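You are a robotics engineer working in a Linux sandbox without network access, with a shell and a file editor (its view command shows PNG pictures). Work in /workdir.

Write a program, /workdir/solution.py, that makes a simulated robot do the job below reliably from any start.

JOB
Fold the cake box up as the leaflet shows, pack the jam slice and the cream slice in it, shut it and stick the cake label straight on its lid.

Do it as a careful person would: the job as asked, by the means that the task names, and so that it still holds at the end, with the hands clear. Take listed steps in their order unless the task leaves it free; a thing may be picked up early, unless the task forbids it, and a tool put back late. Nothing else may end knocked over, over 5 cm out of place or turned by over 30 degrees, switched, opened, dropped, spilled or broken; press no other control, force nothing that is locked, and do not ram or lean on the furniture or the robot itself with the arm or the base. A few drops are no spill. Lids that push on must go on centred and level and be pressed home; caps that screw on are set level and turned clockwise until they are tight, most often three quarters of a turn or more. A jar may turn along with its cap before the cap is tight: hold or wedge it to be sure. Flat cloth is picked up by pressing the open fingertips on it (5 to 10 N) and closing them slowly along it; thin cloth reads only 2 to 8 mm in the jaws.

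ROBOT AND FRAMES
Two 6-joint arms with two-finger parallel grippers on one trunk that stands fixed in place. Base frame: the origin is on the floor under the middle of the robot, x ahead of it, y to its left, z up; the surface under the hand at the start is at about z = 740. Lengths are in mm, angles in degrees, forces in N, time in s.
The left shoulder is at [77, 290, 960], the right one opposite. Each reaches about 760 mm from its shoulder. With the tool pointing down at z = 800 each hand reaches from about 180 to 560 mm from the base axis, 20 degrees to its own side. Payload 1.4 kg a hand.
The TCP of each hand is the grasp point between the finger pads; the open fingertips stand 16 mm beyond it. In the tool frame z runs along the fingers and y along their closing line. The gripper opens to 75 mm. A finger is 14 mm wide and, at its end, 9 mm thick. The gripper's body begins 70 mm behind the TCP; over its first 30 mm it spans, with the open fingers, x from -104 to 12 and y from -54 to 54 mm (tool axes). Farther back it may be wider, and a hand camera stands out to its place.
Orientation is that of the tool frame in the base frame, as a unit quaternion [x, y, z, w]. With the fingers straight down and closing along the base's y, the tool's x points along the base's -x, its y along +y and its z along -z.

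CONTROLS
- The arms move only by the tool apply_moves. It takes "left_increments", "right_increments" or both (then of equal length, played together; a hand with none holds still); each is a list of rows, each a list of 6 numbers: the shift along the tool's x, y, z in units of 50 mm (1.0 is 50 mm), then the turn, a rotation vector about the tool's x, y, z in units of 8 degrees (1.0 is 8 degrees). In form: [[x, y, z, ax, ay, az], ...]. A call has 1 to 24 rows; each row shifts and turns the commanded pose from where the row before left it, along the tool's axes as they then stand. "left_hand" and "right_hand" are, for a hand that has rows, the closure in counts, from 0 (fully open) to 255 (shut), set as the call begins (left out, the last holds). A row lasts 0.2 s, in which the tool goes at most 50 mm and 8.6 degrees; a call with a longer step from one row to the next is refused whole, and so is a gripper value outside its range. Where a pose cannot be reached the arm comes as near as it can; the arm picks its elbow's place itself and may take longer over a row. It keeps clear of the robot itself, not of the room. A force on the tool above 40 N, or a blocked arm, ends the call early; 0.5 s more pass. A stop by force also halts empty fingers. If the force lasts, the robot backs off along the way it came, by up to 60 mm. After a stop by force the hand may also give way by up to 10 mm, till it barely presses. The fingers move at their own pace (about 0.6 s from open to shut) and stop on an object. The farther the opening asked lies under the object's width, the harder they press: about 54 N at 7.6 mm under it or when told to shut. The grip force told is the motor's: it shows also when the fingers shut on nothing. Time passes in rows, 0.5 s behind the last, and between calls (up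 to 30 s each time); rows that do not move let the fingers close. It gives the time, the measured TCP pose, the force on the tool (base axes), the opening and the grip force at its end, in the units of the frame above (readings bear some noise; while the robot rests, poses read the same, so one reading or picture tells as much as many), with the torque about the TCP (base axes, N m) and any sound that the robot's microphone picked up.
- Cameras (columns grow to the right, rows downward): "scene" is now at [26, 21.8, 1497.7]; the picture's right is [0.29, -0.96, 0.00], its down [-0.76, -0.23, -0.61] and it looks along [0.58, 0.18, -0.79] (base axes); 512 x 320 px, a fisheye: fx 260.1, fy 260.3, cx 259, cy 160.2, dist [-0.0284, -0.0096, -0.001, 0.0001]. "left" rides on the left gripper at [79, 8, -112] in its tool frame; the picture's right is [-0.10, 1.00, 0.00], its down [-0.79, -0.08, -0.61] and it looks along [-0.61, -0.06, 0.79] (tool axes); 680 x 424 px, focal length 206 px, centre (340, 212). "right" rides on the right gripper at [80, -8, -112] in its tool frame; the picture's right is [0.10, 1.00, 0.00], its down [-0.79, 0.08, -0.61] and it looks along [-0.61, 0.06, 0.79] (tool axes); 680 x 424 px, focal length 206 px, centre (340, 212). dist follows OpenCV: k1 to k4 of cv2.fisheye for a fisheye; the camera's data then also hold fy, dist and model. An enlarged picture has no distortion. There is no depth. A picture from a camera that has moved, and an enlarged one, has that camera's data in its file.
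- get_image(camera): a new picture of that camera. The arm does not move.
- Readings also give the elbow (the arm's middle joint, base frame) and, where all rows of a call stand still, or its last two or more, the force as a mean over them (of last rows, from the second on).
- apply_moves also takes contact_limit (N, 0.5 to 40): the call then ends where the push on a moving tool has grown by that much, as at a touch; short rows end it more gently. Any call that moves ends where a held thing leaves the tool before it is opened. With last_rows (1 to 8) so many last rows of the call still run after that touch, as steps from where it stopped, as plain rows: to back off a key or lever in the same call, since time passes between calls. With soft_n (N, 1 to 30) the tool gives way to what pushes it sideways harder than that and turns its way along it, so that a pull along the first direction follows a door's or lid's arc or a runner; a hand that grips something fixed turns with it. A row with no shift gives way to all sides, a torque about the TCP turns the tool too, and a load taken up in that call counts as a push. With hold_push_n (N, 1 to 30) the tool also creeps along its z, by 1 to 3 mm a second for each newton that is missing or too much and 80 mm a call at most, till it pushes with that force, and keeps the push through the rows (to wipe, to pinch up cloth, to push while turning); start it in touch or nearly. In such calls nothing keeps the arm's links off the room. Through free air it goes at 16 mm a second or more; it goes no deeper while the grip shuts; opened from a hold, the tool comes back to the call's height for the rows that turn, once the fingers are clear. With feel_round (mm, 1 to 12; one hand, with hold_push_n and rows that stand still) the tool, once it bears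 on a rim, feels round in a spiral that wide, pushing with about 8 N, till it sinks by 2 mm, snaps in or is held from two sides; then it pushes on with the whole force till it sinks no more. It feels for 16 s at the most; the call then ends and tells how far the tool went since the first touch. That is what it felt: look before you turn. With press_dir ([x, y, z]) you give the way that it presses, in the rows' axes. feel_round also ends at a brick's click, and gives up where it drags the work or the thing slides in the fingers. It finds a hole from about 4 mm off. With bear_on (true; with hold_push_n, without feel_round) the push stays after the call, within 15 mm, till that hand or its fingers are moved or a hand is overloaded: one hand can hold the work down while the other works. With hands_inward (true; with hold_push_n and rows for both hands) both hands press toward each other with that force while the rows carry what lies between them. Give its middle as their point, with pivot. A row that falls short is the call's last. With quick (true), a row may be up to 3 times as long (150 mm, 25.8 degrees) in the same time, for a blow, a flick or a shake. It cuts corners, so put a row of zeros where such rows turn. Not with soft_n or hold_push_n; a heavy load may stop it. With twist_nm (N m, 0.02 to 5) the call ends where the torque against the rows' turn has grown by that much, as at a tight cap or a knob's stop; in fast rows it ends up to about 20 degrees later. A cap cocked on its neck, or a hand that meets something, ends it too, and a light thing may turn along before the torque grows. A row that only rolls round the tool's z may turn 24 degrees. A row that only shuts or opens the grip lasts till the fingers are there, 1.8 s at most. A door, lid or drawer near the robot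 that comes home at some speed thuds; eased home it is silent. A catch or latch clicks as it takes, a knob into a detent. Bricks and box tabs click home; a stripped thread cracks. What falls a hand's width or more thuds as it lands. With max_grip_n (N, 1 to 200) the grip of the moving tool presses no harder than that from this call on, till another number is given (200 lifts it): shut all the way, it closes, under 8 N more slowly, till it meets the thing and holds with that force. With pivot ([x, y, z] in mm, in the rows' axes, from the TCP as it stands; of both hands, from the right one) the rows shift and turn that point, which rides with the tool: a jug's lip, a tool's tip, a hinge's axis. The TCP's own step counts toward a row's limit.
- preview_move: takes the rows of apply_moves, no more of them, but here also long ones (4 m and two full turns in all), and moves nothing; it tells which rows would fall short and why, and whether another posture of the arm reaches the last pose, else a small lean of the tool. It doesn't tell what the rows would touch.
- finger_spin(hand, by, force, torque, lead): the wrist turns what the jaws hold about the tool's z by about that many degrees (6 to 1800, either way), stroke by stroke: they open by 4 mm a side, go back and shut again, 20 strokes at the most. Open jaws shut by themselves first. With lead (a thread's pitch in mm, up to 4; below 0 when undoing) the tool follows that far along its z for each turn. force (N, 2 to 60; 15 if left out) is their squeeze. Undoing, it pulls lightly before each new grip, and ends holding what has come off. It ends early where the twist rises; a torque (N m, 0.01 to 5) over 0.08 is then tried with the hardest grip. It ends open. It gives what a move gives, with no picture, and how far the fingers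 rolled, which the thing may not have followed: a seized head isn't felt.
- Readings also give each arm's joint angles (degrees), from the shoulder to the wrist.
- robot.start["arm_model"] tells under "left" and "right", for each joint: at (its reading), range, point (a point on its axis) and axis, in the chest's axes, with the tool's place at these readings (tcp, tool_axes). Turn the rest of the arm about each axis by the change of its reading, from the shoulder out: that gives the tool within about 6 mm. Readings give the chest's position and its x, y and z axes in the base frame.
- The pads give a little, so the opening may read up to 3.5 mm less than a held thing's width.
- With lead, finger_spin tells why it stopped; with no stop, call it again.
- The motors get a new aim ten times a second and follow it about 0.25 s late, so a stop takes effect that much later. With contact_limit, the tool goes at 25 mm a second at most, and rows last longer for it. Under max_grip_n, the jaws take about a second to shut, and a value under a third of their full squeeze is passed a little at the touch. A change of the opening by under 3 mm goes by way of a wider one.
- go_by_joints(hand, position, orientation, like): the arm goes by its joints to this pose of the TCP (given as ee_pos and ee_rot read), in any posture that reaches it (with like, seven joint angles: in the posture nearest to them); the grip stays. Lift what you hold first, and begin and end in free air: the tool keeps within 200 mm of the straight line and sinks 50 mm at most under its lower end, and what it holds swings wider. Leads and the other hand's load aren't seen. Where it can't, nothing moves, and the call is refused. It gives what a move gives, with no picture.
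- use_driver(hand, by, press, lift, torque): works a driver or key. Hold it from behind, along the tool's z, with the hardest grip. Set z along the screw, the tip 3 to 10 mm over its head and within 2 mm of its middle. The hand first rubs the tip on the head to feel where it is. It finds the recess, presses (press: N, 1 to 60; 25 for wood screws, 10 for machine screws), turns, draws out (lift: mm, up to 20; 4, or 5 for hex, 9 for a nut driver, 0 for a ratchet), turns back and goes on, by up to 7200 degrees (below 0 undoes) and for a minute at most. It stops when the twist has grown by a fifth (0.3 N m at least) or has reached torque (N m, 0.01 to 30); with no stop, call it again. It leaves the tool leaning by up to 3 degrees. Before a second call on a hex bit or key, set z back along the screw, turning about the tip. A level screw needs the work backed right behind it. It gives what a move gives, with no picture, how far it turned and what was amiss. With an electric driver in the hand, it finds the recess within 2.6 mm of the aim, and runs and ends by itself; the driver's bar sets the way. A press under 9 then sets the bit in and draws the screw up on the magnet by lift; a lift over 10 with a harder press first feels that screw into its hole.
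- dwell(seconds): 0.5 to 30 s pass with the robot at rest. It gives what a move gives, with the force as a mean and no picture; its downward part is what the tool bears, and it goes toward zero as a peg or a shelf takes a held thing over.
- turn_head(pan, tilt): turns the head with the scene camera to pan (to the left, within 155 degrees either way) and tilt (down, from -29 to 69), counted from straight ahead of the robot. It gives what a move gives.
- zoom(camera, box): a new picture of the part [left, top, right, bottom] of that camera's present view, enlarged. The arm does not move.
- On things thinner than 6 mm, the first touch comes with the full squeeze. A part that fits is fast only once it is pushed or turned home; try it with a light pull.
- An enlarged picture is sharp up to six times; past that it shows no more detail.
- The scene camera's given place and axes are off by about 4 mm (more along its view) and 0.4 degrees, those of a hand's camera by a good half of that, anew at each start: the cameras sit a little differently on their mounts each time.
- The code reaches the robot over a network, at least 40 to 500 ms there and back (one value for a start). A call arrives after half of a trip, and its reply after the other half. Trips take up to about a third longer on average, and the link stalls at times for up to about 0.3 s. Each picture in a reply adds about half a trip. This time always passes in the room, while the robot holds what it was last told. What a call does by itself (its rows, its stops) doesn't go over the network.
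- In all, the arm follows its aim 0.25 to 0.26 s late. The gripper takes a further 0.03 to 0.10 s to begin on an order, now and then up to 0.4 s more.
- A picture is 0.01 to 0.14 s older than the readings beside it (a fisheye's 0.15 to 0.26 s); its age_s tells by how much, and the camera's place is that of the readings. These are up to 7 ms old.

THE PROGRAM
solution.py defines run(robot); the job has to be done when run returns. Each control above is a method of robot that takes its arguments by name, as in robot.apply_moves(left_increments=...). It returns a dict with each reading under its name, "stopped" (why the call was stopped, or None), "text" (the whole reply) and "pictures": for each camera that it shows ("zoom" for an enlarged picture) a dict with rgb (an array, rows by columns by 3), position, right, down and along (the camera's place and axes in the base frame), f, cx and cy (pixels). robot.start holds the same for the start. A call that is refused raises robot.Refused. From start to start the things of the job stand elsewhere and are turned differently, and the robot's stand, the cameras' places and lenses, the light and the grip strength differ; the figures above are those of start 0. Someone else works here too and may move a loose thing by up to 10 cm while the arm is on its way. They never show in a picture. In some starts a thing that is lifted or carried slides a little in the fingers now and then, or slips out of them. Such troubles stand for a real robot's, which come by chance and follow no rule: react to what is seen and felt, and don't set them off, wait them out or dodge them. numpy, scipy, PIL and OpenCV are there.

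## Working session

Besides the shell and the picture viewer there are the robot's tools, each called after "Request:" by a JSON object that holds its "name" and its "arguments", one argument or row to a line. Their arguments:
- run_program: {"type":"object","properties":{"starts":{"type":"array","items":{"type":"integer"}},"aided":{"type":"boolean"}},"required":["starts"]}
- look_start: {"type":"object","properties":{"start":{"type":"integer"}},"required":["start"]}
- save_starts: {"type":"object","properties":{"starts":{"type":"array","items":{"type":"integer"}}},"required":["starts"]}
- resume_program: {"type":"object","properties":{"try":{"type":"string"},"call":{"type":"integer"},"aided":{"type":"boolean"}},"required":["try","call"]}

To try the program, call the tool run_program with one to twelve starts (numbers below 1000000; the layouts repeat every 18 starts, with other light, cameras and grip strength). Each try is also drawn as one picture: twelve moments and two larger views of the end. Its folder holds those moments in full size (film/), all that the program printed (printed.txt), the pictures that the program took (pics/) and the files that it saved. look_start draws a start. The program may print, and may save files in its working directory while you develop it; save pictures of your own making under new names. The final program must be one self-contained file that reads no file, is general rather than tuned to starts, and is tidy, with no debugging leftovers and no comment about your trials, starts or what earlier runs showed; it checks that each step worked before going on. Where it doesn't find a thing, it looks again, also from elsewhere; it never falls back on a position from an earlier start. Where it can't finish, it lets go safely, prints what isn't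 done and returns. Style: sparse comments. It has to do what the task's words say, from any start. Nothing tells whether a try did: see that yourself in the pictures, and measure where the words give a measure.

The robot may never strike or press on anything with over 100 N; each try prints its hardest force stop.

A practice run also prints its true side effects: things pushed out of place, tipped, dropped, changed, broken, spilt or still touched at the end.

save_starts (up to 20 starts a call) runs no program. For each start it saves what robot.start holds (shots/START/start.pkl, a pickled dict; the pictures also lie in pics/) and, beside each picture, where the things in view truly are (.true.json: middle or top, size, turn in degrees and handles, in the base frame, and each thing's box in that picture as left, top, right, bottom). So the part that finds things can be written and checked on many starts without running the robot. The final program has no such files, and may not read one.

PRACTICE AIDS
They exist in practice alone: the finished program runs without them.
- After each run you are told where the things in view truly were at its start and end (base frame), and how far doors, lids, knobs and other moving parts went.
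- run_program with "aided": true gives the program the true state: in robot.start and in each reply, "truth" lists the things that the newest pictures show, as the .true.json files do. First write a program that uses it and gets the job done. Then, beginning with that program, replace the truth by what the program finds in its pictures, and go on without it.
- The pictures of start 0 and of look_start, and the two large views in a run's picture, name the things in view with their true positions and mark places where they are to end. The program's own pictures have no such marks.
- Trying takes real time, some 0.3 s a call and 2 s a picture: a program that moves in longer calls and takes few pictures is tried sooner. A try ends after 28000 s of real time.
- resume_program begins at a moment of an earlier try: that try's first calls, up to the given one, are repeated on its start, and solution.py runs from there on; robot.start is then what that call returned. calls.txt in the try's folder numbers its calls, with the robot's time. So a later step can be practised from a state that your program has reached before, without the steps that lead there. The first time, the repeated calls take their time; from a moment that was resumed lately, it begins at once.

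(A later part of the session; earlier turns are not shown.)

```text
truly, at the start (base frame, mm): cake box middle [460.0, 22.0, 741.0], turned -63.0 degrees; jam slice middle [529.0, 290.0, 753.0], turned -35.0 degrees; cake box inside top [464.0, 23.0, 742.0], turned -63.0 degrees; cream slice middle [421.0, 293.0, 753.0], turned 67.0 degrees; cake label middle [502.0, -325.0, 815.0], turned -66.0 degrees; cake box front wall middle [396.0, -10.0, 741.0], turned to 0.0 degrees (shut 90.0, open 0.0); cake box right front ear middle [443.0, -102.0, 741.0], turned to -0.0 degrees (shut 90.0, open 0.0); cake box left front ear middle [351.0, 82.0, 741.0], turned to -0.0 degrees (shut 90.0, open 0.0); cake box right outer wall middle [510.0, -78.0, 741.0], turned to -0.0 degrees (shut 90.0, open 0.0); cake box right wall top middle [523.0, -104.0, 741.0], turned to -0.0 degrees (shut 90.0, open 0.0); cake box right inner wall middle [535.0, -129.0, 741.0], turned to -0.0 degrees (shut 90.0, open 0.0); cake box left outer wall middle [410.0, 122.0, 741.0], turned to -0.0 degrees (shut 90.0, open 0.0); cake box right back ear middle [569.0, -39.0, 741.0], turned to 0.0 degrees (shut 90.0, open 0.0); cake box back wall middle [524.0, 54.0, 741.0], turned to -0.0 degrees (shut 90.0, open 0.0); cake box left wall top middle [397.0, 147.0, 741.0], turned to -0.0 degrees (shut 90.0, open 0.0); label feeder middle [545.0, -306.0, 777.0], turned -66.0 degrees
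truly, at the end (base frame, mm): cake box middle [367.0, 112.0, 741.0], turned -75.0 degrees; jam slice middle [375.0, 81.0, 755.0], turned 15.0 degrees; cake box inside top [371.0, 113.0, 742.0], turned -75.0 degrees; cream slice middle [360.0, 137.0, 755.0], turned -167.0 degrees; cake label middle [502.0, -325.0, 815.0], turned -66.0 degrees; cake box left wall top middle [346.0, 193.0, 793.0], turned to 90.8 degrees (shut 90.0, open 0.0); cake box left lid wing middle [434.0, 207.0, 825.0], turned to 97.5 degrees (shut 90.0, open 0.0); cake box left outer wall middle [345.0, 195.0, 767.0], turned to 89.4 degrees (shut 90.0, open 0.0); cake box left front ear middle [319.0, 186.0, 766.0], turned to 89.3 degrees (shut 90.0, open 0.0); cake box left inner wall middle [346.0, 190.0, 768.0], turned to 88.4 degrees (shut 90.0, open 0.0); cake box left back ear middle [374.0, 200.0, 767.0], turned to 89.3 degrees (shut 90.0, open 0.0); cake box front wall middle [321.0, 100.0, 767.0], turned to 86.7 degrees (shut 90.0, open 0.0); cake box lid middle [458.0, 136.0, 807.0], turned to -65.4 degrees (shut 90.0, open 0.0); cake box back wall middle [414.0, 125.0, 767.0], turned to 83.8 degrees (shut 90.0, open 0.0); cake box tuck flap middle [509.0, 150.0, 842.0], turned to 45.4 degrees (shut 90.0, open 0.0); label feeder middle [545.0, -306.0, 777.0], turned -66.0 degrees
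truly, parts that move: cake box front wall turns from 90 (shut) to 0 (open) degrees: 0 at the start, 0 to 152.8 on the way, 86.7 at the end; cake box right front ear turns from 90 (shut) to 0 (open) degrees: -0 at the start, -36.5 to 172 on the way, 89.3 at the end; cake box left front ear turns from 90 (shut) to 0 (open) degrees: -0 at the start, -36.5 to 172 on the way, 89.3 at the end; cake box right outer wall turns from 90 (shut) to 0 (open) degrees: -0 at the start, -0.1 to 90.5 on the way, 89.4 at the end; cake box right wall top turns from 90 (shut) to 0 (open) degrees: -0 at the start, -0 to 148.6 on the way, 89.4 at the end; cake box right inner wall turns from 90 (shut) to 0 (open) degrees: -0 at the start, -0 to 104.4 on the way, 89.8 at the end; cake box left outer wall turns from 90 (shut) to 0 (open) degrees: -0 at the start, -0.4 to 89.7 on the way, 89.4 at the end; cake box right back ear turns from 90 (shut) to 0 (open) degrees: 0 at the start, -14.6 to 172 on the way, 89.3 at the end
Not done: shutting the box, sticking the label on (the box is not clear to see)

start 221: the program ran to its end; ended at 854 s after 533 calls; force stops 0; side effects: none; picture: runs/096_start221/film.png
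truly, at the start (base frame, mm): cake box middle [320.0, -40.0, 741.0], turned -117.0 degrees; jam slice middle [238.0, 159.0, 753.0], turned -88.0 degrees; cake box inside top [323.0, -42.0, 742.0], turned -117.0 degrees; cream slice middle [375.0, 386.0, 753.0], turned 69.0 degrees; cake label middle [353.0, -340.0, 815.0], turned -98.0 degrees; cake box right back ear middle [335.0, -164.0, 741.0], turned to 0.0 degrees (shut 90.0, open 0.0); cake box left front ear middle [305.0, 84.0, 741.0], turned to -0.0 degrees (shut 90.0, open 0.0); cake box right outer wall middle [269.0, -139.0, 741.0], turned to -0.0 degrees (shut 90.0, open 0.0); cake box back wall middle [384.0, -73.0, 741.0], turned to -0.0 degrees (shut 90.0, open 0.0); cake box right wall top middle [256.0, -165.0, 741.0], turned to -0.0 degrees (shut 90.0, open 0.0); cake box left wall top middle [384.0, 85.0, 741.0], turned to -0.0 degrees (shut 90.0, open 0.0); cake box left inner wall middle [397.0, 109.0, 741.0], turned to -0.0 degrees (shut 90.0, open 0.0); cake box left outer wall middle [371.0, 60.0, 741.0], turned to -0.0 degrees (shut 90.0, open 0.0); cake box right inner wall middle [243.0, -189.0, 741.0], turned to -0.0 degrees (shut 90.0, open 0.0); cake box right lid wing middle [403.0, -192.0, 741.0], turned to 0.0 degrees (shut 90.0, open 0.0); cake box right front ear middle [210.0, -99.0, 741.0], turned to -0.0 degrees (shut 90.0, open 0.0)
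truly, at the end (base frame, mm): cake box middle [350.0, -21.0, 741.0], turned -87.0 degrees; cream slice middle [352.0, 9.0, 755.0], turned 6.0 degrees; cake label middle [350.0, -44.0, 792.0], turned -87.0 degrees; label feeder middle [401.0, -347.0, 777.0], turned -98.0 degrees; cake box right wall top middle [354.0, -104.0, 793.0], turned to 88.5 degrees (shut 90.0, open 0.0); cake box right outer wall middle [354.0, -107.0, 767.0], turned to 89.4 degrees (shut 90.0, open 0.0); cake box right inner wall middle [354.0, -101.0, 768.0], turned to 90.7 degrees (shut 90.0, open 0.0); cake box right lid wing middle [359.0, -95.0, 772.0], turned to 98.1 degrees (shut 90.0, open 0.0); cake box left wall top middle [346.0, 63.0, 793.0], turned to 91.8 degrees (shut 90.0, open 0.0); cake box left outer wall middle [346.0, 65.0, 767.0], turned to 89.4 degrees (shut 90.0, open 0.0); cake box left front ear middle [319.0, 62.0, 766.0], turned to 89.3 degrees (shut 90.0, open 0.0); cake box left inner wall middle [346.0, 60.0, 768.0], turned to 87.4 degrees (shut 90.0, open 0.0); cake box left lid wing middle [352.0, 54.0, 772.0], turned to 97.8 degrees (shut 90.0, open 0.0); cake box lid middle [355.0, -20.0, 791.0], turned to 96.9 degrees (shut 90.0, open 0.0); cake box front wall middle [304.0, -23.0, 767.0], turned to 88.3 degrees (shut 90.0, open 0.0); cake box tuck flap middle [309.0, -23.0, 766.0], turned to 81.9 degrees (shut 90.0, open 0.0)
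truly, parts that move: cake box right back ear turns from 90 (shut) to 0 (open) degrees: 0 at the start, -27 to 172 on the way, 89.3 at the end; cake box left front ear turns from 90 (shut) to 0 (open) degrees: -0 at the start, -44.5 to 172 on the way, 89.3 at the end; cake box right outer wall turns from 90 (shut) to 0 (open) degrees: -0 at the start, -0.7 to 89.9 on the way, 89.4 at the end; cake box back wall turns from 90 (shut) to 0 (open) degrees: -0 at the start, -0.1 to 155.6 on the way, 85.7 at the end; cake box right wall top turns from 90 (shut) to 0 (open) degrees: -0 at the start, -0 to 148.5 on the way, 88.5 at the end; cake box left wall top turns from 90 (shut) to 0 (open) degrees: -0 at the start, -0 to 143.2 on the way, 91.8 at the end; cake box left inner wall turns from 90 (shut) to 0 (open) degrees: -0 at the start, -0 to 107.8 on the way, 87.4 at the end; cake box left outer wall turns from 90 (shut) to 0 (open) degrees: -0 at the start, -0.1 to 90.5 on the way, 89.4 at the end

start 222: the program ran to its end; ended at 899 s after 572 calls; force stops 0; side effects: none; picture: runs/096_start222/film.png
truly, at the start (base frame, mm): cake box middle [459.0, -125.0, 741.0], turned -57.0 degrees; jam slice middle [643.0, 74.0, 755.0], turned -158.0 degrees; cake box inside top [462.0, -123.0, 742.0], turned -57.0 degrees; cream slice middle [425.0, 264.0, 753.0], turned 128.0 degrees; cake label middle [480.0, -500.0, 815.0], turned -75.0 degrees; cake box front wall middle [399.0, -164.0, 741.0], turned to -0.0 degrees (shut 90.0, open 0.0); cake box left inner wall middle [368.0, 16.0, 741.0], turned to 0.0 degrees (shut 90.0, open 0.0); cake box left front ear middle [344.0, -76.0, 741.0], turned to -0.0 degrees (shut 90.0, open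 0.0); cake box left wall top middle [383.0, -7.0, 741.0], turned to 0.0 degrees (shut 90.0, open 0.0); cake box right front ear middle [456.0, -250.0, 741.0], turned to -0.0 degrees (shut 90.0, open 0.0); cake box left outer wall middle [398.0, -31.0, 741.0], turned to 0.0 degrees (shut 90.0, open 0.0); cake box left back ear middle [462.0, 0.0, 741.0], turned to 0.0 degrees (shut 90.0, open 0.0); cake box right outer wall middle [520.0, -219.0, 741.0], turned to -0.0 degrees (shut 90.0, open 0.0); cake box right wall top middle [535.0, -243.0, 741.0], turned to -0.0 degrees (shut 90.0, open 0.0); cake box back wall middle [520.0, -86.0, 741.0], turned to -0.0 degrees (shut 90.0, open 0.0); cake box left lid wing middle [528.0, 34.0, 741.0], turned to 0.0 degrees (shut 90.0, open 0.0)
truly, at the end (base frame, mm): cake box middle [400.0, -25.0, 741.0], turned -92.0 degrees; jam slice middle [398.0, -54.0, 755.0], turned 177.0 degrees; cream slice middle [396.0, 10.0, 755.0], turned 178.0 degrees; cake label middle [394.0, -42.0, 792.0], turned -91.0 degrees; cake box right wall top middle [398.0, -109.0, 793.0], turned to 91.3 degrees (shut 90.0, open 0.0); cake box right front ear middle [371.0, -108.0, 766.0], turned to 89.3 degrees (shut 90.0, open 0.0); cake box right outer wall middle [398.0, -111.0, 767.0], turned to 89.4 degrees (shut 90.0, open 0.0); cake box right inner wall middle [398.0, -106.0, 768.0], turned to 87.9 degrees (shut 90.0, open 0.0); cake box right lid wing middle [402.0, -100.0, 772.0], turned to 100.4 degrees (shut 90.0, open 0.0); cake box right back ear middle [426.0, -110.0, 766.0], turned to 89.3 degrees (shut 90.0, open 0.0); cake box left wall top middle [403.0, 58.0, 793.0], turned to 89.8 degrees (shut 90.0, open 0.0); cake box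 left front ear middle [375.0, 59.0, 766.0], turned to 89.3 degrees (shut 90.0, open 0.0); cake box left outer wall middle [403.0, 61.0, 767.0], turned to 89.4 degrees (shut 90.0, open 0.0); cake box left inner wall middle [403.0, 55.0, 768.0], turned to 89.4 degrees (shut 90.0, open 0.0); cake box left lid wing middle [407.0, 49.0, 772.0], turned to 99.5 degrees (shut 90.0, open 0.0); cake box front wall middle [353.0, -24.0, 767.0], turned to 87.3 degrees (shut 90.0, open 0.0)
truly, parts that move: cake box front wall turns from 90 (shut) to 0 (open) degrees: -0 at the start, -0 to 157.5 on the way, 87.3 at the end; cake box left inner wall turns from 90 (shut) to 0 (open) degrees: 0 at the start, -3.9 to 100.6 on the way, 89.4 at the end; cake box left front ear turns from 90 (shut) to 0 (open) degrees: -0 at the start, -53.4 to 172 on the way, 89.3 at the end; cake box left wall top turns from 90 (shut) to 0 (open) degrees: 0 at the start, 0 to 143.9 on the way, 89.8 at the end; cake box right front ear turns from 90 (shut) to 0 (open) degrees: -0 at the start, -53.4 to 172 on the way, 89.3 at the end; cake box left outer wall turns from 90 (shut) to 0 (open) degrees: 0 at the start, -0.2 to 89.7 on the way, 89.4 at the end; cake box left back ear turns from 90 (shut) to 0 (open) degrees: 0 at the start, -30.8 to 172 on the way, 89.3 at the end; cake box right outer wall turns from 90 (shut) to 0 (open) degrees: -0 at the start, -0.1 to 90.6 on the way, 89.4 at the end

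start 223: the program ran to its end; ended at 967 s after 553 calls; force stops 0; side effects: none; picture: runs/096_start223/film.png
truly, at the start (base frame, mm): cake box middle [379.0, -127.0, 741.0], turned 55.0 degrees; jam slice middle [387.0, 147.0, 753.0], turned -86.0 degrees; cake box inside top [376.0, -125.0, 742.0], turned 55.0 degrees; cream slice middle [286.0, 151.0, 753.0], turned -1.0 degrees; cake label middle [322.0, -426.0, 815.0], turned -68.0 degrees; cake box right lid wing middle [317.0, 35.0, 741.0], turned to 0.0 degrees (shut 90.0, open 0.0); cake box tuck flap middle [207.0, -6.0, 741.0], turned to -0.0 degrees (shut 90.0, open 0.0); cake box lid middle [262.0, -45.0, 741.0], turned to -0.0 degrees (shut 90.0, open 0.0); cake box right back ear middle [381.0, -2.0, 741.0], turned to 0.0 degrees (shut 90.0, open 0.0); cake box back wall middle [320.0, -86.0, 741.0], turned to -0.0 degrees (shut 90.0, open 0.0); cake box left lid wing middle [206.0, -123.0, 741.0], turned to 0.0 degrees (shut 90.0, open 0.0); cake box right outer wall middle [444.0, -35.0, 741.0], turned to -0.0 degrees (shut 90.0, open 0.0); cake box left back ear middle [263.0, -171.0, 741.0], turned to 0.0 degrees (shut 90.0, open 0.0); cake box right wall top middle [460.0, -12.0, 741.0], turned to -0.0 degrees (shut 90.0, open 0.0); cake box left outer wall middle [315.0, -219.0, 741.0], turned to -0.0 degrees (shut 90.0, open 0.0); cake box left wall top middle [299.0, -242.0, 741.0], turned to -0.0 degrees (shut 90.0, open 0.0)
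truly, at the end (base frame, mm): cake box middle [359.0, -23.0, 741.0], turned -86.0 degrees; cream slice middle [358.0, 5.0, 755.0], turned 3.0 degrees; cake label middle [360.0, -46.0, 792.0], turned -86.0 degrees; label feeder middle [367.0, -408.0, 777.0], turned -68.0 degrees; cake box right wall top middle [365.0, -106.0, 793.0], turned to 90.0 degrees (shut 90.0, open 0.0); cake box right front ear middle [337.0, -108.0, 767.0], turned to 89.3 degrees (shut 90.0, open 0.0); cake box right outer wall middle [365.0, -108.0, 767.0], turned to 89.4 degrees (shut 90.0, open 0.0); cake box right inner wall middle [365.0, -103.0, 768.0], turned to 89.2 degrees (shut 90.0, open 0.0); cake box right lid wing middle [367.0, -96.0, 772.0], turned to 100.5 degrees (shut 90.0, open 0.0); cake box left wall top middle [352.0, 61.0, 793.0], turned to 93.8 degrees (shut 90.0, open 0.0); cake box left outer wall middle [352.0, 63.0, 767.0], turned to 89.5 degrees (shut 90.0, open 0.0); cake box left front ear middle [324.0, 59.0, 767.0], turned to 89.3 degrees (shut 90.0, open 0.0); cake box left inner wall middle [352.0, 58.0, 767.0], turned to 85.4 degrees (shut 90.0, open 0.0); cake box left lid wing middle [356.0, 52.0, 772.0], turned to 98.2 degrees (shut 90.0, open 0.0); cake box left back ear middle [379.0, 63.0, 766.0], turned to 89.3 degrees (shut 90.0, open 0.0); cake box lid middle [362.0, -22.0, 791.0], turned to 94.9 degrees (shut 90.0, open 0.0)
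truly, parts that move: cake box right lid wing turns from 90 (shut) to 0 (open) degrees: 0 at the start, 0 to 172 on the way, 100.5 at the end; cake box tuck flap turns from 90 (shut) to 0 (open) degrees: -0 at the start, -0 to 115 on the way, 84.1 at the end; cake box lid turns from 90 (shut) to 0 (open) degrees: -0 at the start, -119.1 to 98.3 on the way, 94.9 at the end; cake box right back ear turns from 90 (shut) to 0 (open) degrees: 0 at the start, -19.6 to 172 on the way, 89.3 at the end; cake box back wall turns from 90 (shut) to 0 (open) degrees: -0 at the start, -0.7 to 152.7 on the way, 87.7 at the end; cake box left lid wing turns from 90 (shut) to 0 (open) degrees: 0 at the start, 0 to 172 on the way, 98.2 at the end; cake box right outer wall turns from 90 (shut) to 0 (open) degrees: -0 at the start, -0.6 to 89.8 on the way, 89.4 at the end; cake box left back ear turns from 90 (shut) to 0 (open) degrees: 0 at the start, -36.5 to 172 on the way, 89.3 at the end
```

```bash
cd /workdir; cat runs/096_start213/printed.txt; cat runs/096_start220/printed.txt; ls runs/096_start213 runs/096_start213/pics | tail -40; ls runs/096_start220/pics | tail -20; wc -l dev/f?.py; grep -n "^def \|^class \|    def " solution.py
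```

```text
Not done: shutting the box, sticking the label on (the tuck flap has missed the box)
Not done: shutting the box, sticking the label on (the box is not clear to see)
392_zoom.json
392_zoom.png
422_zoom.json
422_zoom.png
423_zoom.json
423_zoom.png
430_zoom.json
430_zoom.png
431_zoom.json
431_zoom.png
434_left.json
434_left.png
439_zoom.json
439_zoom.png
441_zoom.json
441_zoom.png
451_zoom.json
451_zoom.png
452_zoom.json
452_zoom.png
453_zoom.json
453_zoom.png
456_left.json
456_left.png
461_zoom.json
461_zoom.png
463_zoom.json
463_zoom.png
472_zoom.json
472_zoom.png
473_zoom.json
473_zoom.png
476_zoom.json
476_zoom.png
479_zoom.json
479_zoom.png
486_zoom.json
486_zoom.png
554_zoom.json
554_zoom.png
534_zoom.json
534_zoom.png
535_zoom.json
535_zoom.png
536_scene.json
536_scene.png
537_zoom.json
537_zoom.png
538_scene.json
538_scene.png
539_zoom.json
539_zoom.png
540_scene.json
540_scene.png
541_zoom.json
541_zoom.png
542_scene.json
542_scene.png
543_zoom.json
543_zoom.png
  171 dev/f0.py
  322 dev/f1.py
  363 dev/f2.py
   47 dev/f3.py
  110 dev/fr.py
   10 dev/fv.py
 1023 total
26:class Upset(Exception):
30:class Undone(Exception):
37:def vec(*a):
41:def norm(v):
45:def unit(v):
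49:def cross(a, b):
53:def expm(w):
57:def logm(R):
61:def rot(axis, deg):
65:def sind(a):
69:def cosd(a):
73:def heading(B):
77:def turned(angle):
81:def slant(level):
85:def frame(z, x):
91:def tip(P, R, spot=(0, 0, 16), F=None):
111:def shoulder(h):
115:def fk(h, q):
130:def ik(h, p, R):
148:def slack(h, p, R):
153:def arm_shift(h, error):
160:def true_pose(h, q, error):
166:def on_deck(p, R):
172:def closure(gap):
176:def rows_of(poses):
181:class Bot:
184:    def __init__(self, robot):
201:    def call(self, name, **kw):
215:    def read(self, h):
218:    def gap(self, h):
221:    def joints(self, h):
225:    def pose(self, h):
228:    def at(self, h):
232:    def command(self, h, p, R, F, spot):
241:    def within_reach(self, h, p, R, F=None, spot=(0, 0, 16)):
257:    def path(self, left=(), right=(), turn=8.5, hold=0, raw=False, tries=2, **kw):
296:    def go(self, h, *way, gap=None, **kw):
301:    def move(self, hold=0, raw=False, **points):
304:    def nudge(self, h, shift, step, **kw):
307:    def grip(self, h, gap, force=200, rows=1):
313:    def settle(self, h, n=1):
322:    def rest(self, R, **places):
334:    def aside(self, *hands):
337:    def stow(self, *hands):
341:    def expect(self, **hinges):
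346:    def scene(self, P=None, half=66):
356:    def hand_view(self, h):
370:def mirror(half):
374:def panel_table():
400:def fold(A):
412:def corners(A):
416:def panel_map():
426:def panel_at(P):
430:def edge_points(step):
448:def hangs_on(name, hinge):
452:def rides(hinge):
467:def camera_pose(c):
471:def with_pose(c, p, R):
475:def project(c, P):
487:def in_view(c, P, margin=0):
493:def sample(img, uv):
498:def tones(rgb):
504:def plan_view(c, centre, z, half, mm):
513:def peak(s):
517:def match(img, pattern, yaws, mm, floor):
541:def top_view(name, mm, ground, border):
559:def find(c, name, near, reach, yaw=None, ground=(70, 70, 70), close=False):
562:    def layers(T):
576:def silhouette(A, eye, mm):
586:def find_box(c, near, reach, A, yaws):
596:def step_at(profile, width):
600:def find_table(c, O, B):
625:def pink_level(c, O, B):
631:def pink_edges(c, uv, n, reach, pink):
646:def finger_mask(c):
652:def fit_camera(c, O, B, stiff, mask=None):
660:    def moved(x):
663:    def misfit(x):
684:def bundle(shots, O):
689:    def misfit(x):
704:def blank_shots(b, h):
730:def calibrate(b):
753:def survey(b):
773:def arm_cover(b, c):
786:def slope(img):
790:def depths(R, t, eye, rays):
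798:class Sight:
801:    def __init__(self, b, focus):
816:    def edges(self, O, B, A, which=slice(None)):
836:    def strength(self, uv, n, side, offsets):
848:    def support(self, uv, n, side, reach):
852:    def scan(self, O, B, A, hinge, mean, spread):
858:        def worth(a):
866:    def refine(self, O, B, A, prior, reaches):
896:    def fit(self, O, B, prior):
908:def look(b, *away):
911:    def fit_at(O, B):
931:def confirm(b, *away, **least):
940:def moved(b):
948:def unmoved(b):
953:def views_of(b, name):
968:def locate(b, name):
979:def close_look(b, h, name):
992:def release(b, h):
1001:def pin(b, h, P, R, N, side, up=80):
1011:def against(b, h, *way, share=0.6, turn=8.5):
1018:def arc(hinge, out, camera, spot=-8):
1023:    def point(a, r, up=0, lean=-3, inward=0, down=0, onward=0):
1031:def lift(b, h, f, L, *then, push=7):
1040:def side_flap(b, h, v):
1082:def lid_wing(b, h):
1109:def start_front(b):
1124:def tuck_flap(b):
1139:def back_wall(b):
1147:    def f(wall, lid, flap, push=0, onward=0, r=22):
1151:    def lead(*way):
1176:def front_wall(b):
1198:def handle_at(b, end):
1204:def track(b, start, goal, A):
1218:def slide_box(b, h, s, goal):
1224:    def f(O, B, up=0, u=141):
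1247:def feeder_points(b):
1252:def first_hand(b):
1263:def stages(b):
1268:    def place(x, y, yaw, near, far, right, depth):
1277:def free_room(b, stops, hands):
1280:    def block(u0, u1, v0, v1):
1299:def slice_grip(turn, lean):
1303:def in_reach(P, R):
1308:def grasps(P, yaw, leans, skews=(0,)):
1314:def check_grip(b, name):
1320:def take_slice(b, name, choices):
1337:def make_room(b, name, x, y, room, least=55):
1360:def bring_over(b, h, way):
1372:def in_box(b, name):
1377:def pack(b, name, u):
1387:    def way(W):
1406:def hold_front(b, h, u, lean=39, down=9, angle=88, x=None):
1414:    def f(a, back=0, down=0):
1434:def finger_depth(R, n, height):
1441:def ear(b, h, wall):
1452:    def f(a, roll, near, out, z, r, force=0, up=0):
1485:def hold_back(b, h):
1491:    def along(a):
1494:    def f(angle, bent=-10, up=0, down=0):
1510:def start_side(b, h):
1515:    def f(a, lean, up=0):
1531:def side_wall(b, h):
1539:    def f(u, z, lean, gap, inward=0, down=0):
1543:    def outside(a, push):
1546:    def expect(**hinges):
1587:def wing_in(b, h):
1597:    def f(a, r):
1612:def follow(b, h, bias, across, *way, gap=None):
1625:def backstop(b, h):
1632:    def f(u, v, z, force=0):
1643:def tuck_in(b, h):
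1653:    def tool(lean):
1658:    def edge(lid, flap, lean, force=0, shift=0):
1662:    def push(lid, flap, lean, force, gap=44):
1667:    def press(lid, lean, gap, force, up=0):
1690:def press_home(b, h):
1697:    def f(gap, z, force=0):
1709:def shut_lid(b):
1720:def check_label(b, h):
1731:def take_label(b, h):
1745:    def depth():
1766:def on_lid(b, c):
1771:def lay_label(b):
1794:def press_label(b):
1821:def back_off(b):
1837:def attempt(b, step, *args):
1851:def fold_box(b):
1885:def pack_slices(b):
1890:def shut_box(b):
1895:def label_box(b):
1900:def run(robot):
```

View /workdir/runs/096_start213/film.png

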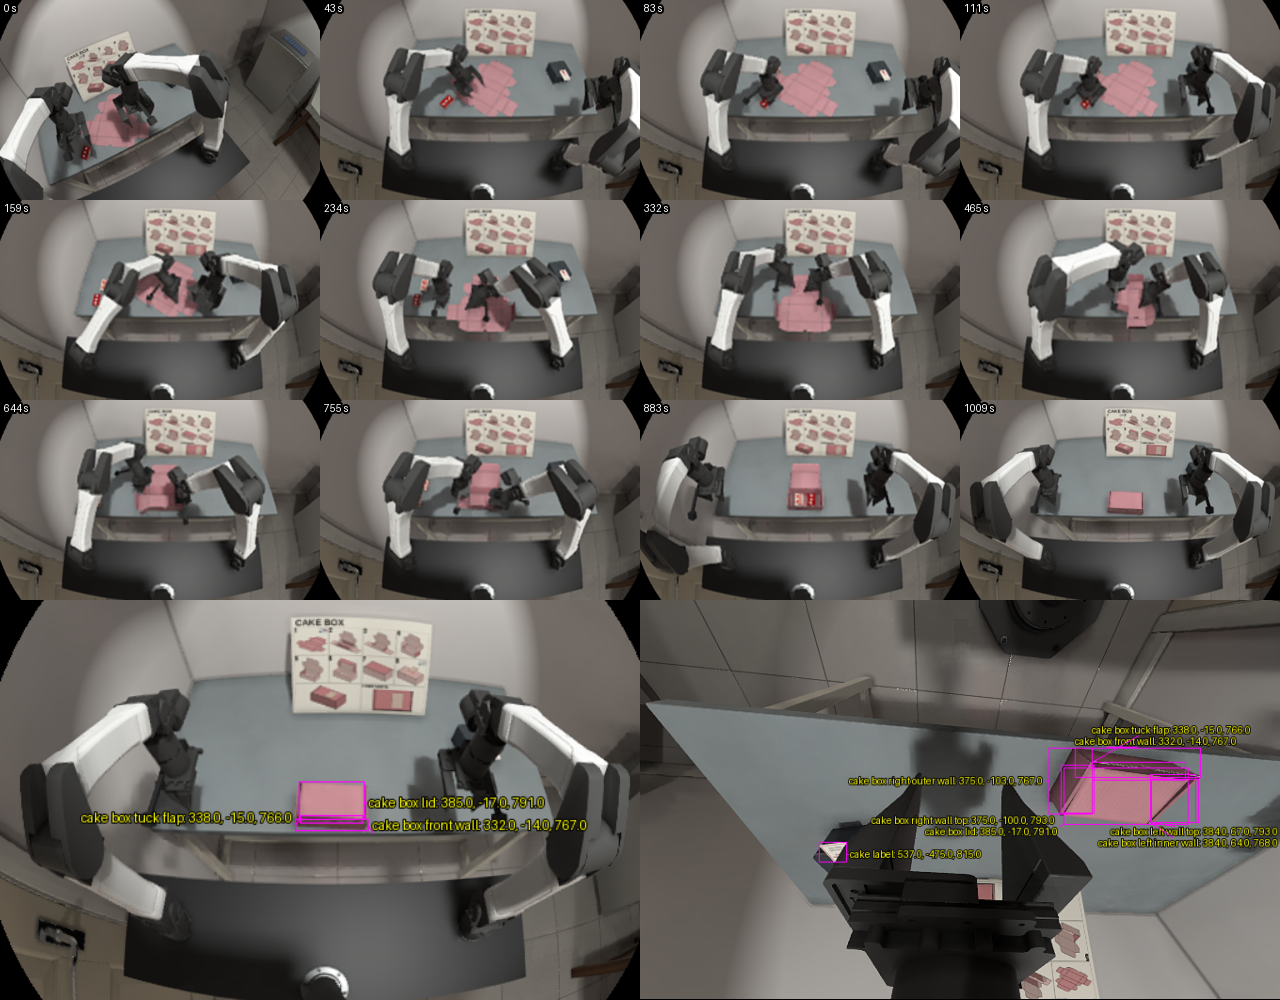

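View /workdir/runs/096_start220/film.png

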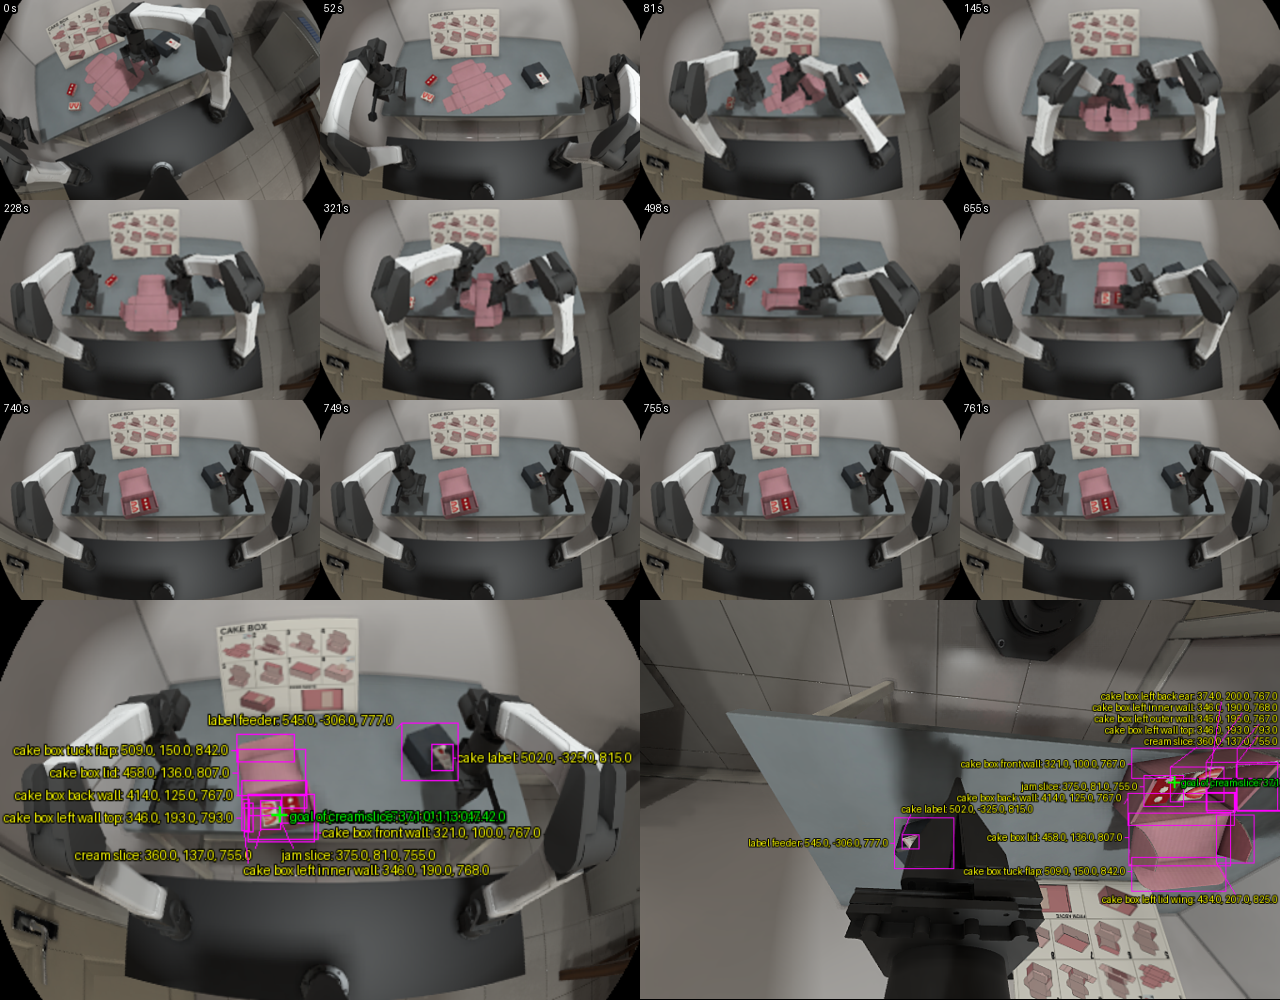

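```bash
cd /workdir; cat dev/mk.py; sed -n 1,365p solution.py
```

```text
"""python3 dev/mk.py [dev|peek|final]"""
import ast,sys,re,io,tokenize
mode=sys.argv[1] if sys.argv[1:] else 'dev'
src=''.join(open(f'/workdir/dev/f{i}.py').read() for i in range(4))
if mode!='final':
    open('/workdir/solution.py','w').write(src+f'PEEK={mode=="peek"}\n'+open('/workdir/dev/dbg.py').read()); compile(open('/workdir/solution.py').read(),'s','exec'); sys.exit()
DEV=re.compile(r'dev_\w+|note|st|peek|touch|tell|glance')
class Strip(ast.NodeTransformer):
    def visit_Expr(s,n):
        if isinstance(n.value,ast.Call) and isinstance(n.value.func,ast.Name) and DEV.fullmatch(n.value.func.id): return None
        return s.generic_visit(n)
    def visit_Name(s,n): n.id={'V':'vec','Vv':'V'}.get(n.id,n.id); return n
    def visit_arg(s,n): n.arg={'Vv':'V'}.get(n.arg,n.arg); return n
    def visit_FunctionDef(s,n):
        n.name={'V':'vec'}.get(n.name,n.name); return s.generic_visit(n)
tree=Strip().visit(ast.parse(src))
U=ast._Unparser
def bare_tuple(s,v):
    if isinstance(v,ast.Tuple) and len(v.elts)>1: s.items_view(s.traverse,v.elts)
    else: s.traverse(v)
def visit_Return(s,n):
    s.fill('return')
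    if n.value: s.write(' '); bare_tuple(s,n.value)
def visit_Assign(s,n):
    s.fill()
    for t in n.targets: s.set_precedence(ast._Precedence.TUPLE,t); s.traverse(t); s.write(' = ')
    if isinstance(n.targets[0],ast.Tuple) and len(ast.unparse(n.value))+len(ast.unparse(n.targets[0]))<105: bare_tuple(s,n.value)
    else: s.traverse(n.value)
def visit_Ret(s,n):
    if n.value is not None and len(ast.unparse(n.value))<100: visit_Return(s,n)
    else: old_return(s,n)
def visit_Call(s,n):
    if len(n.args)==1 and not n.keywords and isinstance(n.args[0],ast.GeneratorExp): s.set_precedence(ast._Precedence.ATOM,n.func); s.traverse(n.func); s.traverse(n.args[0])
    else: old_call(s,n)
def visit_Constant(s,n):
    if isinstance(n.value,str) and '\\' in n.value: s.write("r'"+n.value+"'")
    else: old_const(s,n)
old_return,old_call,old_const=U.visit_Return,U.visit_Call,U.visit_Constant
U.visit_Return,U.visit_Assign,U.visit_Call,U.visit_Constant=visit_Ret,visit_Assign,visit_Call,visit_Constant
for n in ast.walk(tree):
    if getattr(n,'body',None)==[]: raise SystemExit(f'empty body at {n.lineno}')
WIDTH=120
def wrap(line):
    if len(line)<=WIDTH or line.lstrip().startswith(('"""','#')): return [line]
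    indent=len(line)-len(line.lstrip()); toks=[]
    try:
        for t in tokenize.generate_tokens(io.StringIO(line.strip()+'\n').readline): toks.append(t)
    except tokenize.TokenError: pass
    depth=0; cuts=[]; fs=0; target=False
    for t in toks:
        if t.string=='in': target=False
        if target: continue
        if t.string=='for': target=True
        if t.type==tokenize.FSTRING_START: fs+=1
        if t.type==tokenize.FSTRING_END: fs-=1
        if fs: continue
        if t.string in('(','[','{'): depth+=1; cuts.append((t.end[1]+indent,depth+.8))
        elif t.string in(')',']','}'): depth-=1
        elif depth and t.string==',': cuts.append((t.end[1]+indent,depth))
        elif depth and t.string in('for','if','else','and','or'): cuts.append((t.start[1]+indent,depth-.2))
        elif depth and t.string in('+','-','|','&') and line[t.end[1]+indent]==' ': cuts.append((t.start[1]+indent,depth+.4))
    out=[]; at=0; pad=''
    while len(pad)+len(line[at:].lstrip() if at else line)>WIDTH:
        ok=[(d-2.2*(c-at)/WIDTH,c) for c,d in cuts if c>at+(12 if at else indent+8) and len(pad)+c-at<=WIDTH]
        if not ok: print('LONG',line); break
        c=min(ok)[1]; out.append(pad+(line[at:c].strip() if at else line[:c].rstrip())); at=c; pad=' '*(indent+(8 if line.rstrip().endswith(':') else 4))
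    return out+[pad+line[at:].strip() if at else line]
lines=[]
for node in tree.body:
    text=ast.unparse(ast.Module([node],[])) if node is tree.body[0] else ast.unparse(node); block=isinstance(node,(ast.FunctionDef,ast.ClassDef)); comment=text.startswith("'# ") or text.startswith('"# ')
    kind='block' if block else 'comment' if comment else 'import' if isinstance(node,(ast.Import,ast.ImportFrom)) else 'doc' if node is tree.body[0] else 'plain'
    if lines:
        if last=='comment': lines+=['']*(1 if kind=='plain' else 2)
        elif 'block' in(kind,last) or comment: lines+=['','']
        elif kind!=last or text=='import cv2': lines+=['']
    last=kind
    for l in text.split('\n'):
        m=re.fullmatch(r'''(\s*)(?:"""|'|")(# .*?)(?:"""|'|")''',l)
        if m: l=m[1]+m[2]
        if not l.strip() and lines and lines[-1].rstrip().endswith(':'): continue
        lines+=wrap(l)
ends={n.end_lineno for f in ast.walk(ast.parse('\n'.join(lines))) if isinstance(f,ast.FunctionDef) for n in ast.walk(f) if n is not f and isinstance(n,ast.FunctionDef)}
lines=[x for i,l in enumerate(lines,1) for x in ([l,''] if i in ends and i<len(lines) and lines[i].strip() else [l])]
text='\n'.join(lines)+'\n'
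def bare(t): return ast.dump(ast.parse(re.sub(r'''(?m)^\s*(?:"""|'|")?# .*\n''','',t)))
U.visit_Return,U.visit_Call,U.visit_Constant=old_return,old_call,old_const
assert bare(text)==bare(ast.unparse(tree)+'\n')
open(sys.argv[2] if sys.argv[2:] else '/workdir/solution.py','w').write(text); print(len(lines),'lines')
"""Folds the cake box, packs both slices, shuts the box and labels its lid.

Box frame: the origin is the middle of the base, u runs along its length, v toward the lid.
Hinges (0 is flat): fw, bw front and back wall, l lid, tf tuck flap and, after r or l for the
side, fe, be front and back ear, lw lid wing, ow, wt, iw outer wall, wall top and inner wall.
"""

import re
from contextlib import suppress

import cv2
import numpy as np
from scipy.optimize import least_squares
from scipy.spatial.transform import Rotation

HANDS = ('left', 'right')
SIDE = {'right': 1, 'left': -1}
OTHER = {'left': 'right', 'right': 'left'}
TABLE = 740.0
SLICES = ('jam slice', 'cream slice')
LABEL = 'cake label'
X, Y, Z = np.eye(3)
DOWN = np.diag([-1.0, 1, -1])


class Upset(Exception):
    """A step did not come off; it may be tried again."""


class Undone(Exception):
    """A step failed at every try."""


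# ---- geometry


def vec(*a):
    return np.array(a, float)


def norm(v):
    return float(np.sqrt(np.dot(v, v)))


def unit(v):
    return np.asarray(v, float) / norm(v)


def cross(a, b):
    return np.array([a[1] * b[2] - a[2] * b[1], a[2] * b[0] - a[0] * b[2], a[0] * b[1] - a[1] * b[0]])


def expm(w):
    return cv2.Rodrigues(np.radians(np.asarray(w, float)))[0]


def logm(R):
    return np.degrees(Rotation.from_matrix(R).as_rotvec())


def rot(axis, deg):
    return expm(unit(axis) * deg)


def sind(a):
    return np.sin(np.radians(a))


def cosd(a):
    return np.cos(np.radians(a))


def heading(B):
    return float(np.degrees(np.arctan2(B[1, 0], B[0, 0])))


def turned(angle):
    return (angle + 180) % 360 - 180


def slant(level):
    return lambda a: level * cosd(a) + Z * sind(a)


def frame(z, x):
    z = unit(z)
    x = unit(x - z * np.dot(x, z))
    return np.column_stack([x, cross(z, x), z])


def tip(P, R, spot=(0, 0, 16), F=None):
    """A way point that puts this spot of the fingers at P and pushes there with the force F."""
    return P - R @ vec(*spot), R, F, spot


# ---- the arms

JOINT_AT = vec([60, 300, 919], [80, 300, 960], [80, 300, 1224], [325, 300, 1284], [364.5, 300, 1210],
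    [325, 300, 1174.7])
JOINT_AXIS = vec([0, 0, -1], [0, 1, 0], [0, 1, 0], [0, 1, 0], [1, 0, 0], [0, 0, 1])
Q_REF = vec(0, 0, 90, 90, 90, 0)
Q_MIN = vec(-148, -88, 2, -88, 2, -118)
Q_MAX = vec(173, 118, 175, 88, 178, 118)
Q_MID = vec(20, 40, 90, 50, 90, 0)
Q_HOME = vec(0, 45, 85, 50, 90, 0)
STIFFNESS = vec(80, 80, 80, 10, 10, 10)
GAIN = 1 - vec(7, 0, 2.5, 7, 3.5, 0) / 1000
PLAY = vec(0.16, 0, 0, 0.06, 0.04, 0.03)


def shoulder(h):
    return JOINT_AT[0] * (1, -SIDE[h], 1)


def fk(h, q):
    """The tool's place and axes, the Jacobian, and the joints' places."""
    m = vec(1, -SIDE[h], 1)
    pts = np.vstack([JOINT_AT, (281, 300, 1043.7)]) * m
    axes = JOINT_AXIS * m * m[1]
    R = DOWN
    for j in range(6):
        Q = expm(axes[j] * (q[j] - Q_REF[j]))
        o = pts[j].copy()
        pts[j:] = (pts[j:] - o) @ Q.T + o
        axes[j:] = axes[j:] @ Q.T
        R = Q @ R
    return pts[6], R, np.vstack([np.cross(axes, pts[6] - pts[:6]).T, axes.T]), pts[:6]


def ik(h, p, R):
    """Joint angles for a pose, whatever their stops, and by how far the arm is too short."""
    s = -SIDE[h]
    upper, fore = 264, 252.24
    w = p + R @ vec(-44, 0, -166.3) - (60, s * 300, 960)
    swing = np.degrees(np.arctan2(-s * w[1], w[0]))
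    M = expm(Z * s * swing) @ R @ DOWN
    pitch = np.arctan2(M[0, 2], M[2, 2])
    x = np.hypot(w[0], w[1]) - 20 + 74 * np.sin(pitch)
    z = w[2] + 74 * np.cos(pitch)
    bend = np.arccos(np.clip((x * x + z * z - upper ** 2 - fore ** 2) / (2 * upper * fore), -1, 1))
    rise = np.degrees(np.arctan2(x, z) - np.arctan2(fore * np.sin(bend), upper + fore * np.cos(bend)))
    elbow = np.degrees(bend) + 13.761
    wrist = (np.degrees(pitch) - rise - elbow + 180, 90 - s * np.degrees(np.arcsin(np.clip(M[1, 2], -1, 1))),
        s * np.degrees(np.arctan2(M[1, 0], M[1, 1])))
    return vec(swing, rise, elbow, *wrist), max(np.hypot(x, z) - upper - fore, 0)


def slack(h, p, R):
    q, short = ik(h, p, R)
    return min((q - Q_MIN).min(), (Q_MAX - q).min(), q[2] - 30) - short


def arm_shift(h, error):
    """The joints' zero errors turn the tool but hardly move it at Q_HOME; the shoulders sag a little."""
    Q = expm((-0.41 * SIDE[h], -0.22, 0))
    o = shoulder(h)
    return o - Q @ o + error[6:] + fk(h, Q_HOME)[0] - fk(h, Q_HOME + error[:6])[0], Q


def true_pose(h, q, error):
    t, Q = arm_shift(h, error)
    p, R = fk(h, Q_MID + (q - Q_MID) * GAIN + error[:6])[:2]
    return t + Q @ p, Q @ R


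def on_deck(p, R):
    """Whether the hand's camera would meet the robot's body."""
    camera = p + R @ vec(79, 0, -112)
    return camera[0] < 194 and camera[2] < 894


def closure(gap):
    return int(round(np.clip(255 * (1 - gap / 75), 0, 255)))


def rows_of(poses):
    return [[*map(float, R0.T @ (p - p0) / 50), *map(float, logm(R0.T @ R) / 8)]
        for (p0, R0), (p, R) in zip(poses, poses[1:])]


class Bot:
    """The robot, moved in true poses, and what is known of the things before it."""

    def __init__(self, robot):
        self.robot = robot
        self.last = robot.start
        self.clicks = 0
        self.cmd = {h: self.read(h) for h in HANDS}
        self.aim = dict(self.cmd)
        self.error = {h: np.zeros(9) for h in HANDS}
        self.mount = {h: np.zeros(6) for h in HANDS}
        self.eye = (np.zeros(3), np.eye(3))
        self.prior = {n: (0, 1.5) for n in HINGES}
        self.A = dict.fromkeys(HINGES, 0)
        self.things = {}
        self.exits = {}
        self.seen = False
        self.adrift = set()
        self.O = self.B = self.table = self.pink = self.head = self.sight = None

    def call(self, name, **kw):
        reply = getattr(self.robot, name)(**kw)
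        text = reply['text']
        self.clicks += 'click' in text
        if 'left_ee_pos' in reply:
            self.last = reply
        if 'commanded pose is now the measured' in text:
            self.cmd = {h: self.read(h) for h in HANDS}
        elif 'out of reach' in text:
            self.cmd.update({h: self.read(h) for h in HANDS if h + '_increments' in kw})
        if reply['stopped']:
            self.adrift = set(HANDS)
        return reply

    def read(self, h):
        return vec(*self.last[h + '_ee_pos']), Rotation.from_quat(self.last[h + '_ee_rot']).as_matrix()

    def gap(self, h):
        return self.last[h + '_finger_gap']

    def joints(self, h):
        q = ik(h, *self.read(h))[0]
        return q - PLAY * np.tanh((ik(h, *self.cmd[h])[0] - q) / 0.3)

    def pose(self, h):
        return true_pose(h, self.joints(h), self.error[h])

    def at(self, h):
        p, R = self.pose(h)
        return p + R @ vec(*self.aim[h][3])

    def command(self, h, p, R, F, spot):
        """What to ask for so that the tool truly gets to p, R and pushes there with the force F."""
        t, Q = arm_shift(h, self.error[h])
        q = ik(h, Q.T @ (p - t), Q.T @ R)[0]
        q = Q_MID + (q - self.error[h][:6] - Q_MID) / GAIN
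        if F is not None:
            q = q + np.degrees(fk(h, q)[2].T @ np.r_[F, cross(R @ vec(*spot), F)] / 1000 / STIFFNESS)
        return fk(h, q)[:2]

    def within_reach(self, h, p, R, F=None, spot=(0, 0, 16)):
        """Leans the tool toward the shoulder where the wrist would meet its stop."""
        point = p + R @ vec(*spot)
        axis = cross((point - shoulder(h)) * (1, 1, 0), Z)
        for lean in range(0, 26, 2):
            w = tip(point, rot(axis, lean) @ R, spot, F)
            q = ik(h, *w[:2])[0]
            if q[3] - self.error[h][3] < 83 and q[2] > 28:
                break
        else:
            return p, R, F, spot
        for _ in range(6):
            if on_deck(*w[:2]):
                w = tip(point, rot(Y, 2) @ w[1], spot, F)
        return w

    def path(self, left=(), right=(), turn=8.5, hold=0, raw=False, tries=2, **kw):
        """Way points for each hand; a bare number among them sets the length of the rows from there on."""
        ways = {}
        pace = {}
        step = 48
        self.seen = False
        for h, way in zip(HANDS, (left, right)):
            for w in way:
                if np.isscalar(w):
                    pace[len(ways.get(h, ()))] = w
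                else:
                    ways.setdefault(h, []).append(w if raw else self.within_reach(h, *w))
        if not raw:
            self.aim.update({h: way[-1] for h, way in ways.items()})
            ways = {h: [self.command(h, *w) for w in way] for h, way in ways.items()}
        poses = {h: [self.cmd[h]] for h in ways}
        for k in range(max(map(len, ways.values()))):
            step = pace.get(k, step)
            legs = {h: (*poses[h][-1], *way[min(k, len(way) - 1)]) for h, way in ways.items()}
            n = int(max(max(norm(p - p0) / step, norm(logm(R0.T @ R)) / turn) for p0, R0, p, R in legs.values())) + 1
            for h, (p0, R0, p, R) in legs.items():
                poses[h] += [(p0 + (p - p0) * i / n, R0 @ expm(logm(R0.T @ R) * i / n)) for i in range(1, n + 1)]
        poses = {h: t + t[-1:] * hold for h, t in poses.items()}
        count = max(map(len, poses.values())) - 1
        for i in range(0, count, 24):
            part = {h: t[i:i + 25] for h, t in poses.items()}
            self.cmd.update({h: t[-1] for h, t in part.items()})
            before = dict(self.cmd)
            reply = self.call('apply_moves', **{h + '_increments': rows_of(t) for h, t in part.items()}, **kw)
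            if reply['stopped'] and tries > 0:
                # a stop resets the commands of both hands
                row = re.search(r'row (\d+)', reply['text'])
                done = min(i + (int(row[1]) if row else 0), count)
                rest = {h: [12, *poses[h][done:]] if h in poses else [before[h]] for h in HANDS}
                return self.path(**rest, raw=True, tries=tries - (0.25 if 'left the tool' in reply['text'] else 1),
                    **kw)
            if reply['stopped'] or 'out of reach' in reply['text']:
                raise Upset('a move was cut short')

    def go(self, h, *way, gap=None, **kw):
        if gap is not None:
            kw[h + '_hand'] = closure(gap)
        self.path(**{h: way}, **kw)

    def move(self, hold=0, raw=False, **points):
        self.path(**{h: [w] for h, w in points.items()}, hold=hold, raw=raw)

    def nudge(self, h, shift, step, **kw):
        self.go(h, step, (self.cmd[h][0] + shift, self.cmd[h][1]), raw=True, **kw)

    def grip(self, h, gap, force=200, rows=1):
        before = dict(self.cmd)
        kw = {h + '_hand': closure(gap), 'max_grip_n': force}
        if self.call('apply_moves', **{h + '_increments': [[0.0] * 6] * rows}, **kw)['stopped']:
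            self.path(**{g: [before[g]] for g in HANDS}, raw=True, hold=2, **kw)

    def settle(self, h, n=1):
        """Makes up for what friction and weight leave between the tool and its aim."""
        for _ in range(n):
            p, R = self.pose(h)
            shift = self.aim[h][0] - p
            turn = logm(self.aim[h][1] @ R.T)
            if max(norm(shift), norm(turn)) > 0.7:
                self.move(**{h: (self.cmd[h][0] + shift, expm(turn) @ self.cmd[h][1])}, raw=True)

    def rest(self, R, **places):
        away = {h: (p, R) for h, p in places.items() if norm(self.aim[h][0] - p) > 40}
        if away:
            self.move(**away, hold=1)
        # after a stop only a move to a named pose makes sure what the arm has been told
        for h in sorted(self.adrift & set(places)):
            p, R = self.cmd[h]
            self.adrift.remove(h)
            with suppress(self.robot.Refused):
                self.call('go_by_joints', hand=h, position=p.tolist(),
                    orientation=Rotation.from_matrix(R).as_quat().tolist(), like=list(self.last[h + '_joint angles']))

    def aside(self, *hands):
        self.rest(DOWN, **{h: vec(300, -SIDE[h] * 285, 925) for h in hands})

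    def stow(self, *hands):
        self.rest(rot(Y, -12) @ DOWN, **{h: vec(270, 320, 1020) if h == 'left' else vec(230, -420, 1020)
            for h in hands})

    def expect(self, **hinges):
        """Each hinge's likely angle, and how far it may be off."""
        self.prior.update(hinges)
        self.seen = False

    def scene(self, P=None, half=66):
        """The head camera's picture, enlarged round the point P if one is given."""
        if P is None:
            c = self.head = self.call('get_image', camera='scene')['pictures']['scene']
        else:
            u, v = np.clip(project(self.head, P), half, vec(*self.head['rgb'].shape[1::-1]) - half).astype(int).tolist()
            c = self.call('zoom', camera='scene', box=[u - half, v - half, u + half, v + half])['pictures']['zoom']
        p, R = camera_pose(c)
        return with_pose(c, p + self.eye[0], self.eye[1] @ R)

    def hand_view(self, h):
        """A hand camera's picture, and that camera's place and axes on the tool."""
        c = self.call('get_image', camera=h)['pictures'][h]
        tp, tR = self.read(h)
        a, A = self.pose(h)
        p, R = camera_pose(c)
        at, axes = tR.T @ (p - tp), tR.T @ R
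        m = self.mount[h]
        return with_pose(c, a + A @ (at + axes @ m[:3]), A @ axes @ expm(m[3:])), at, axes
```

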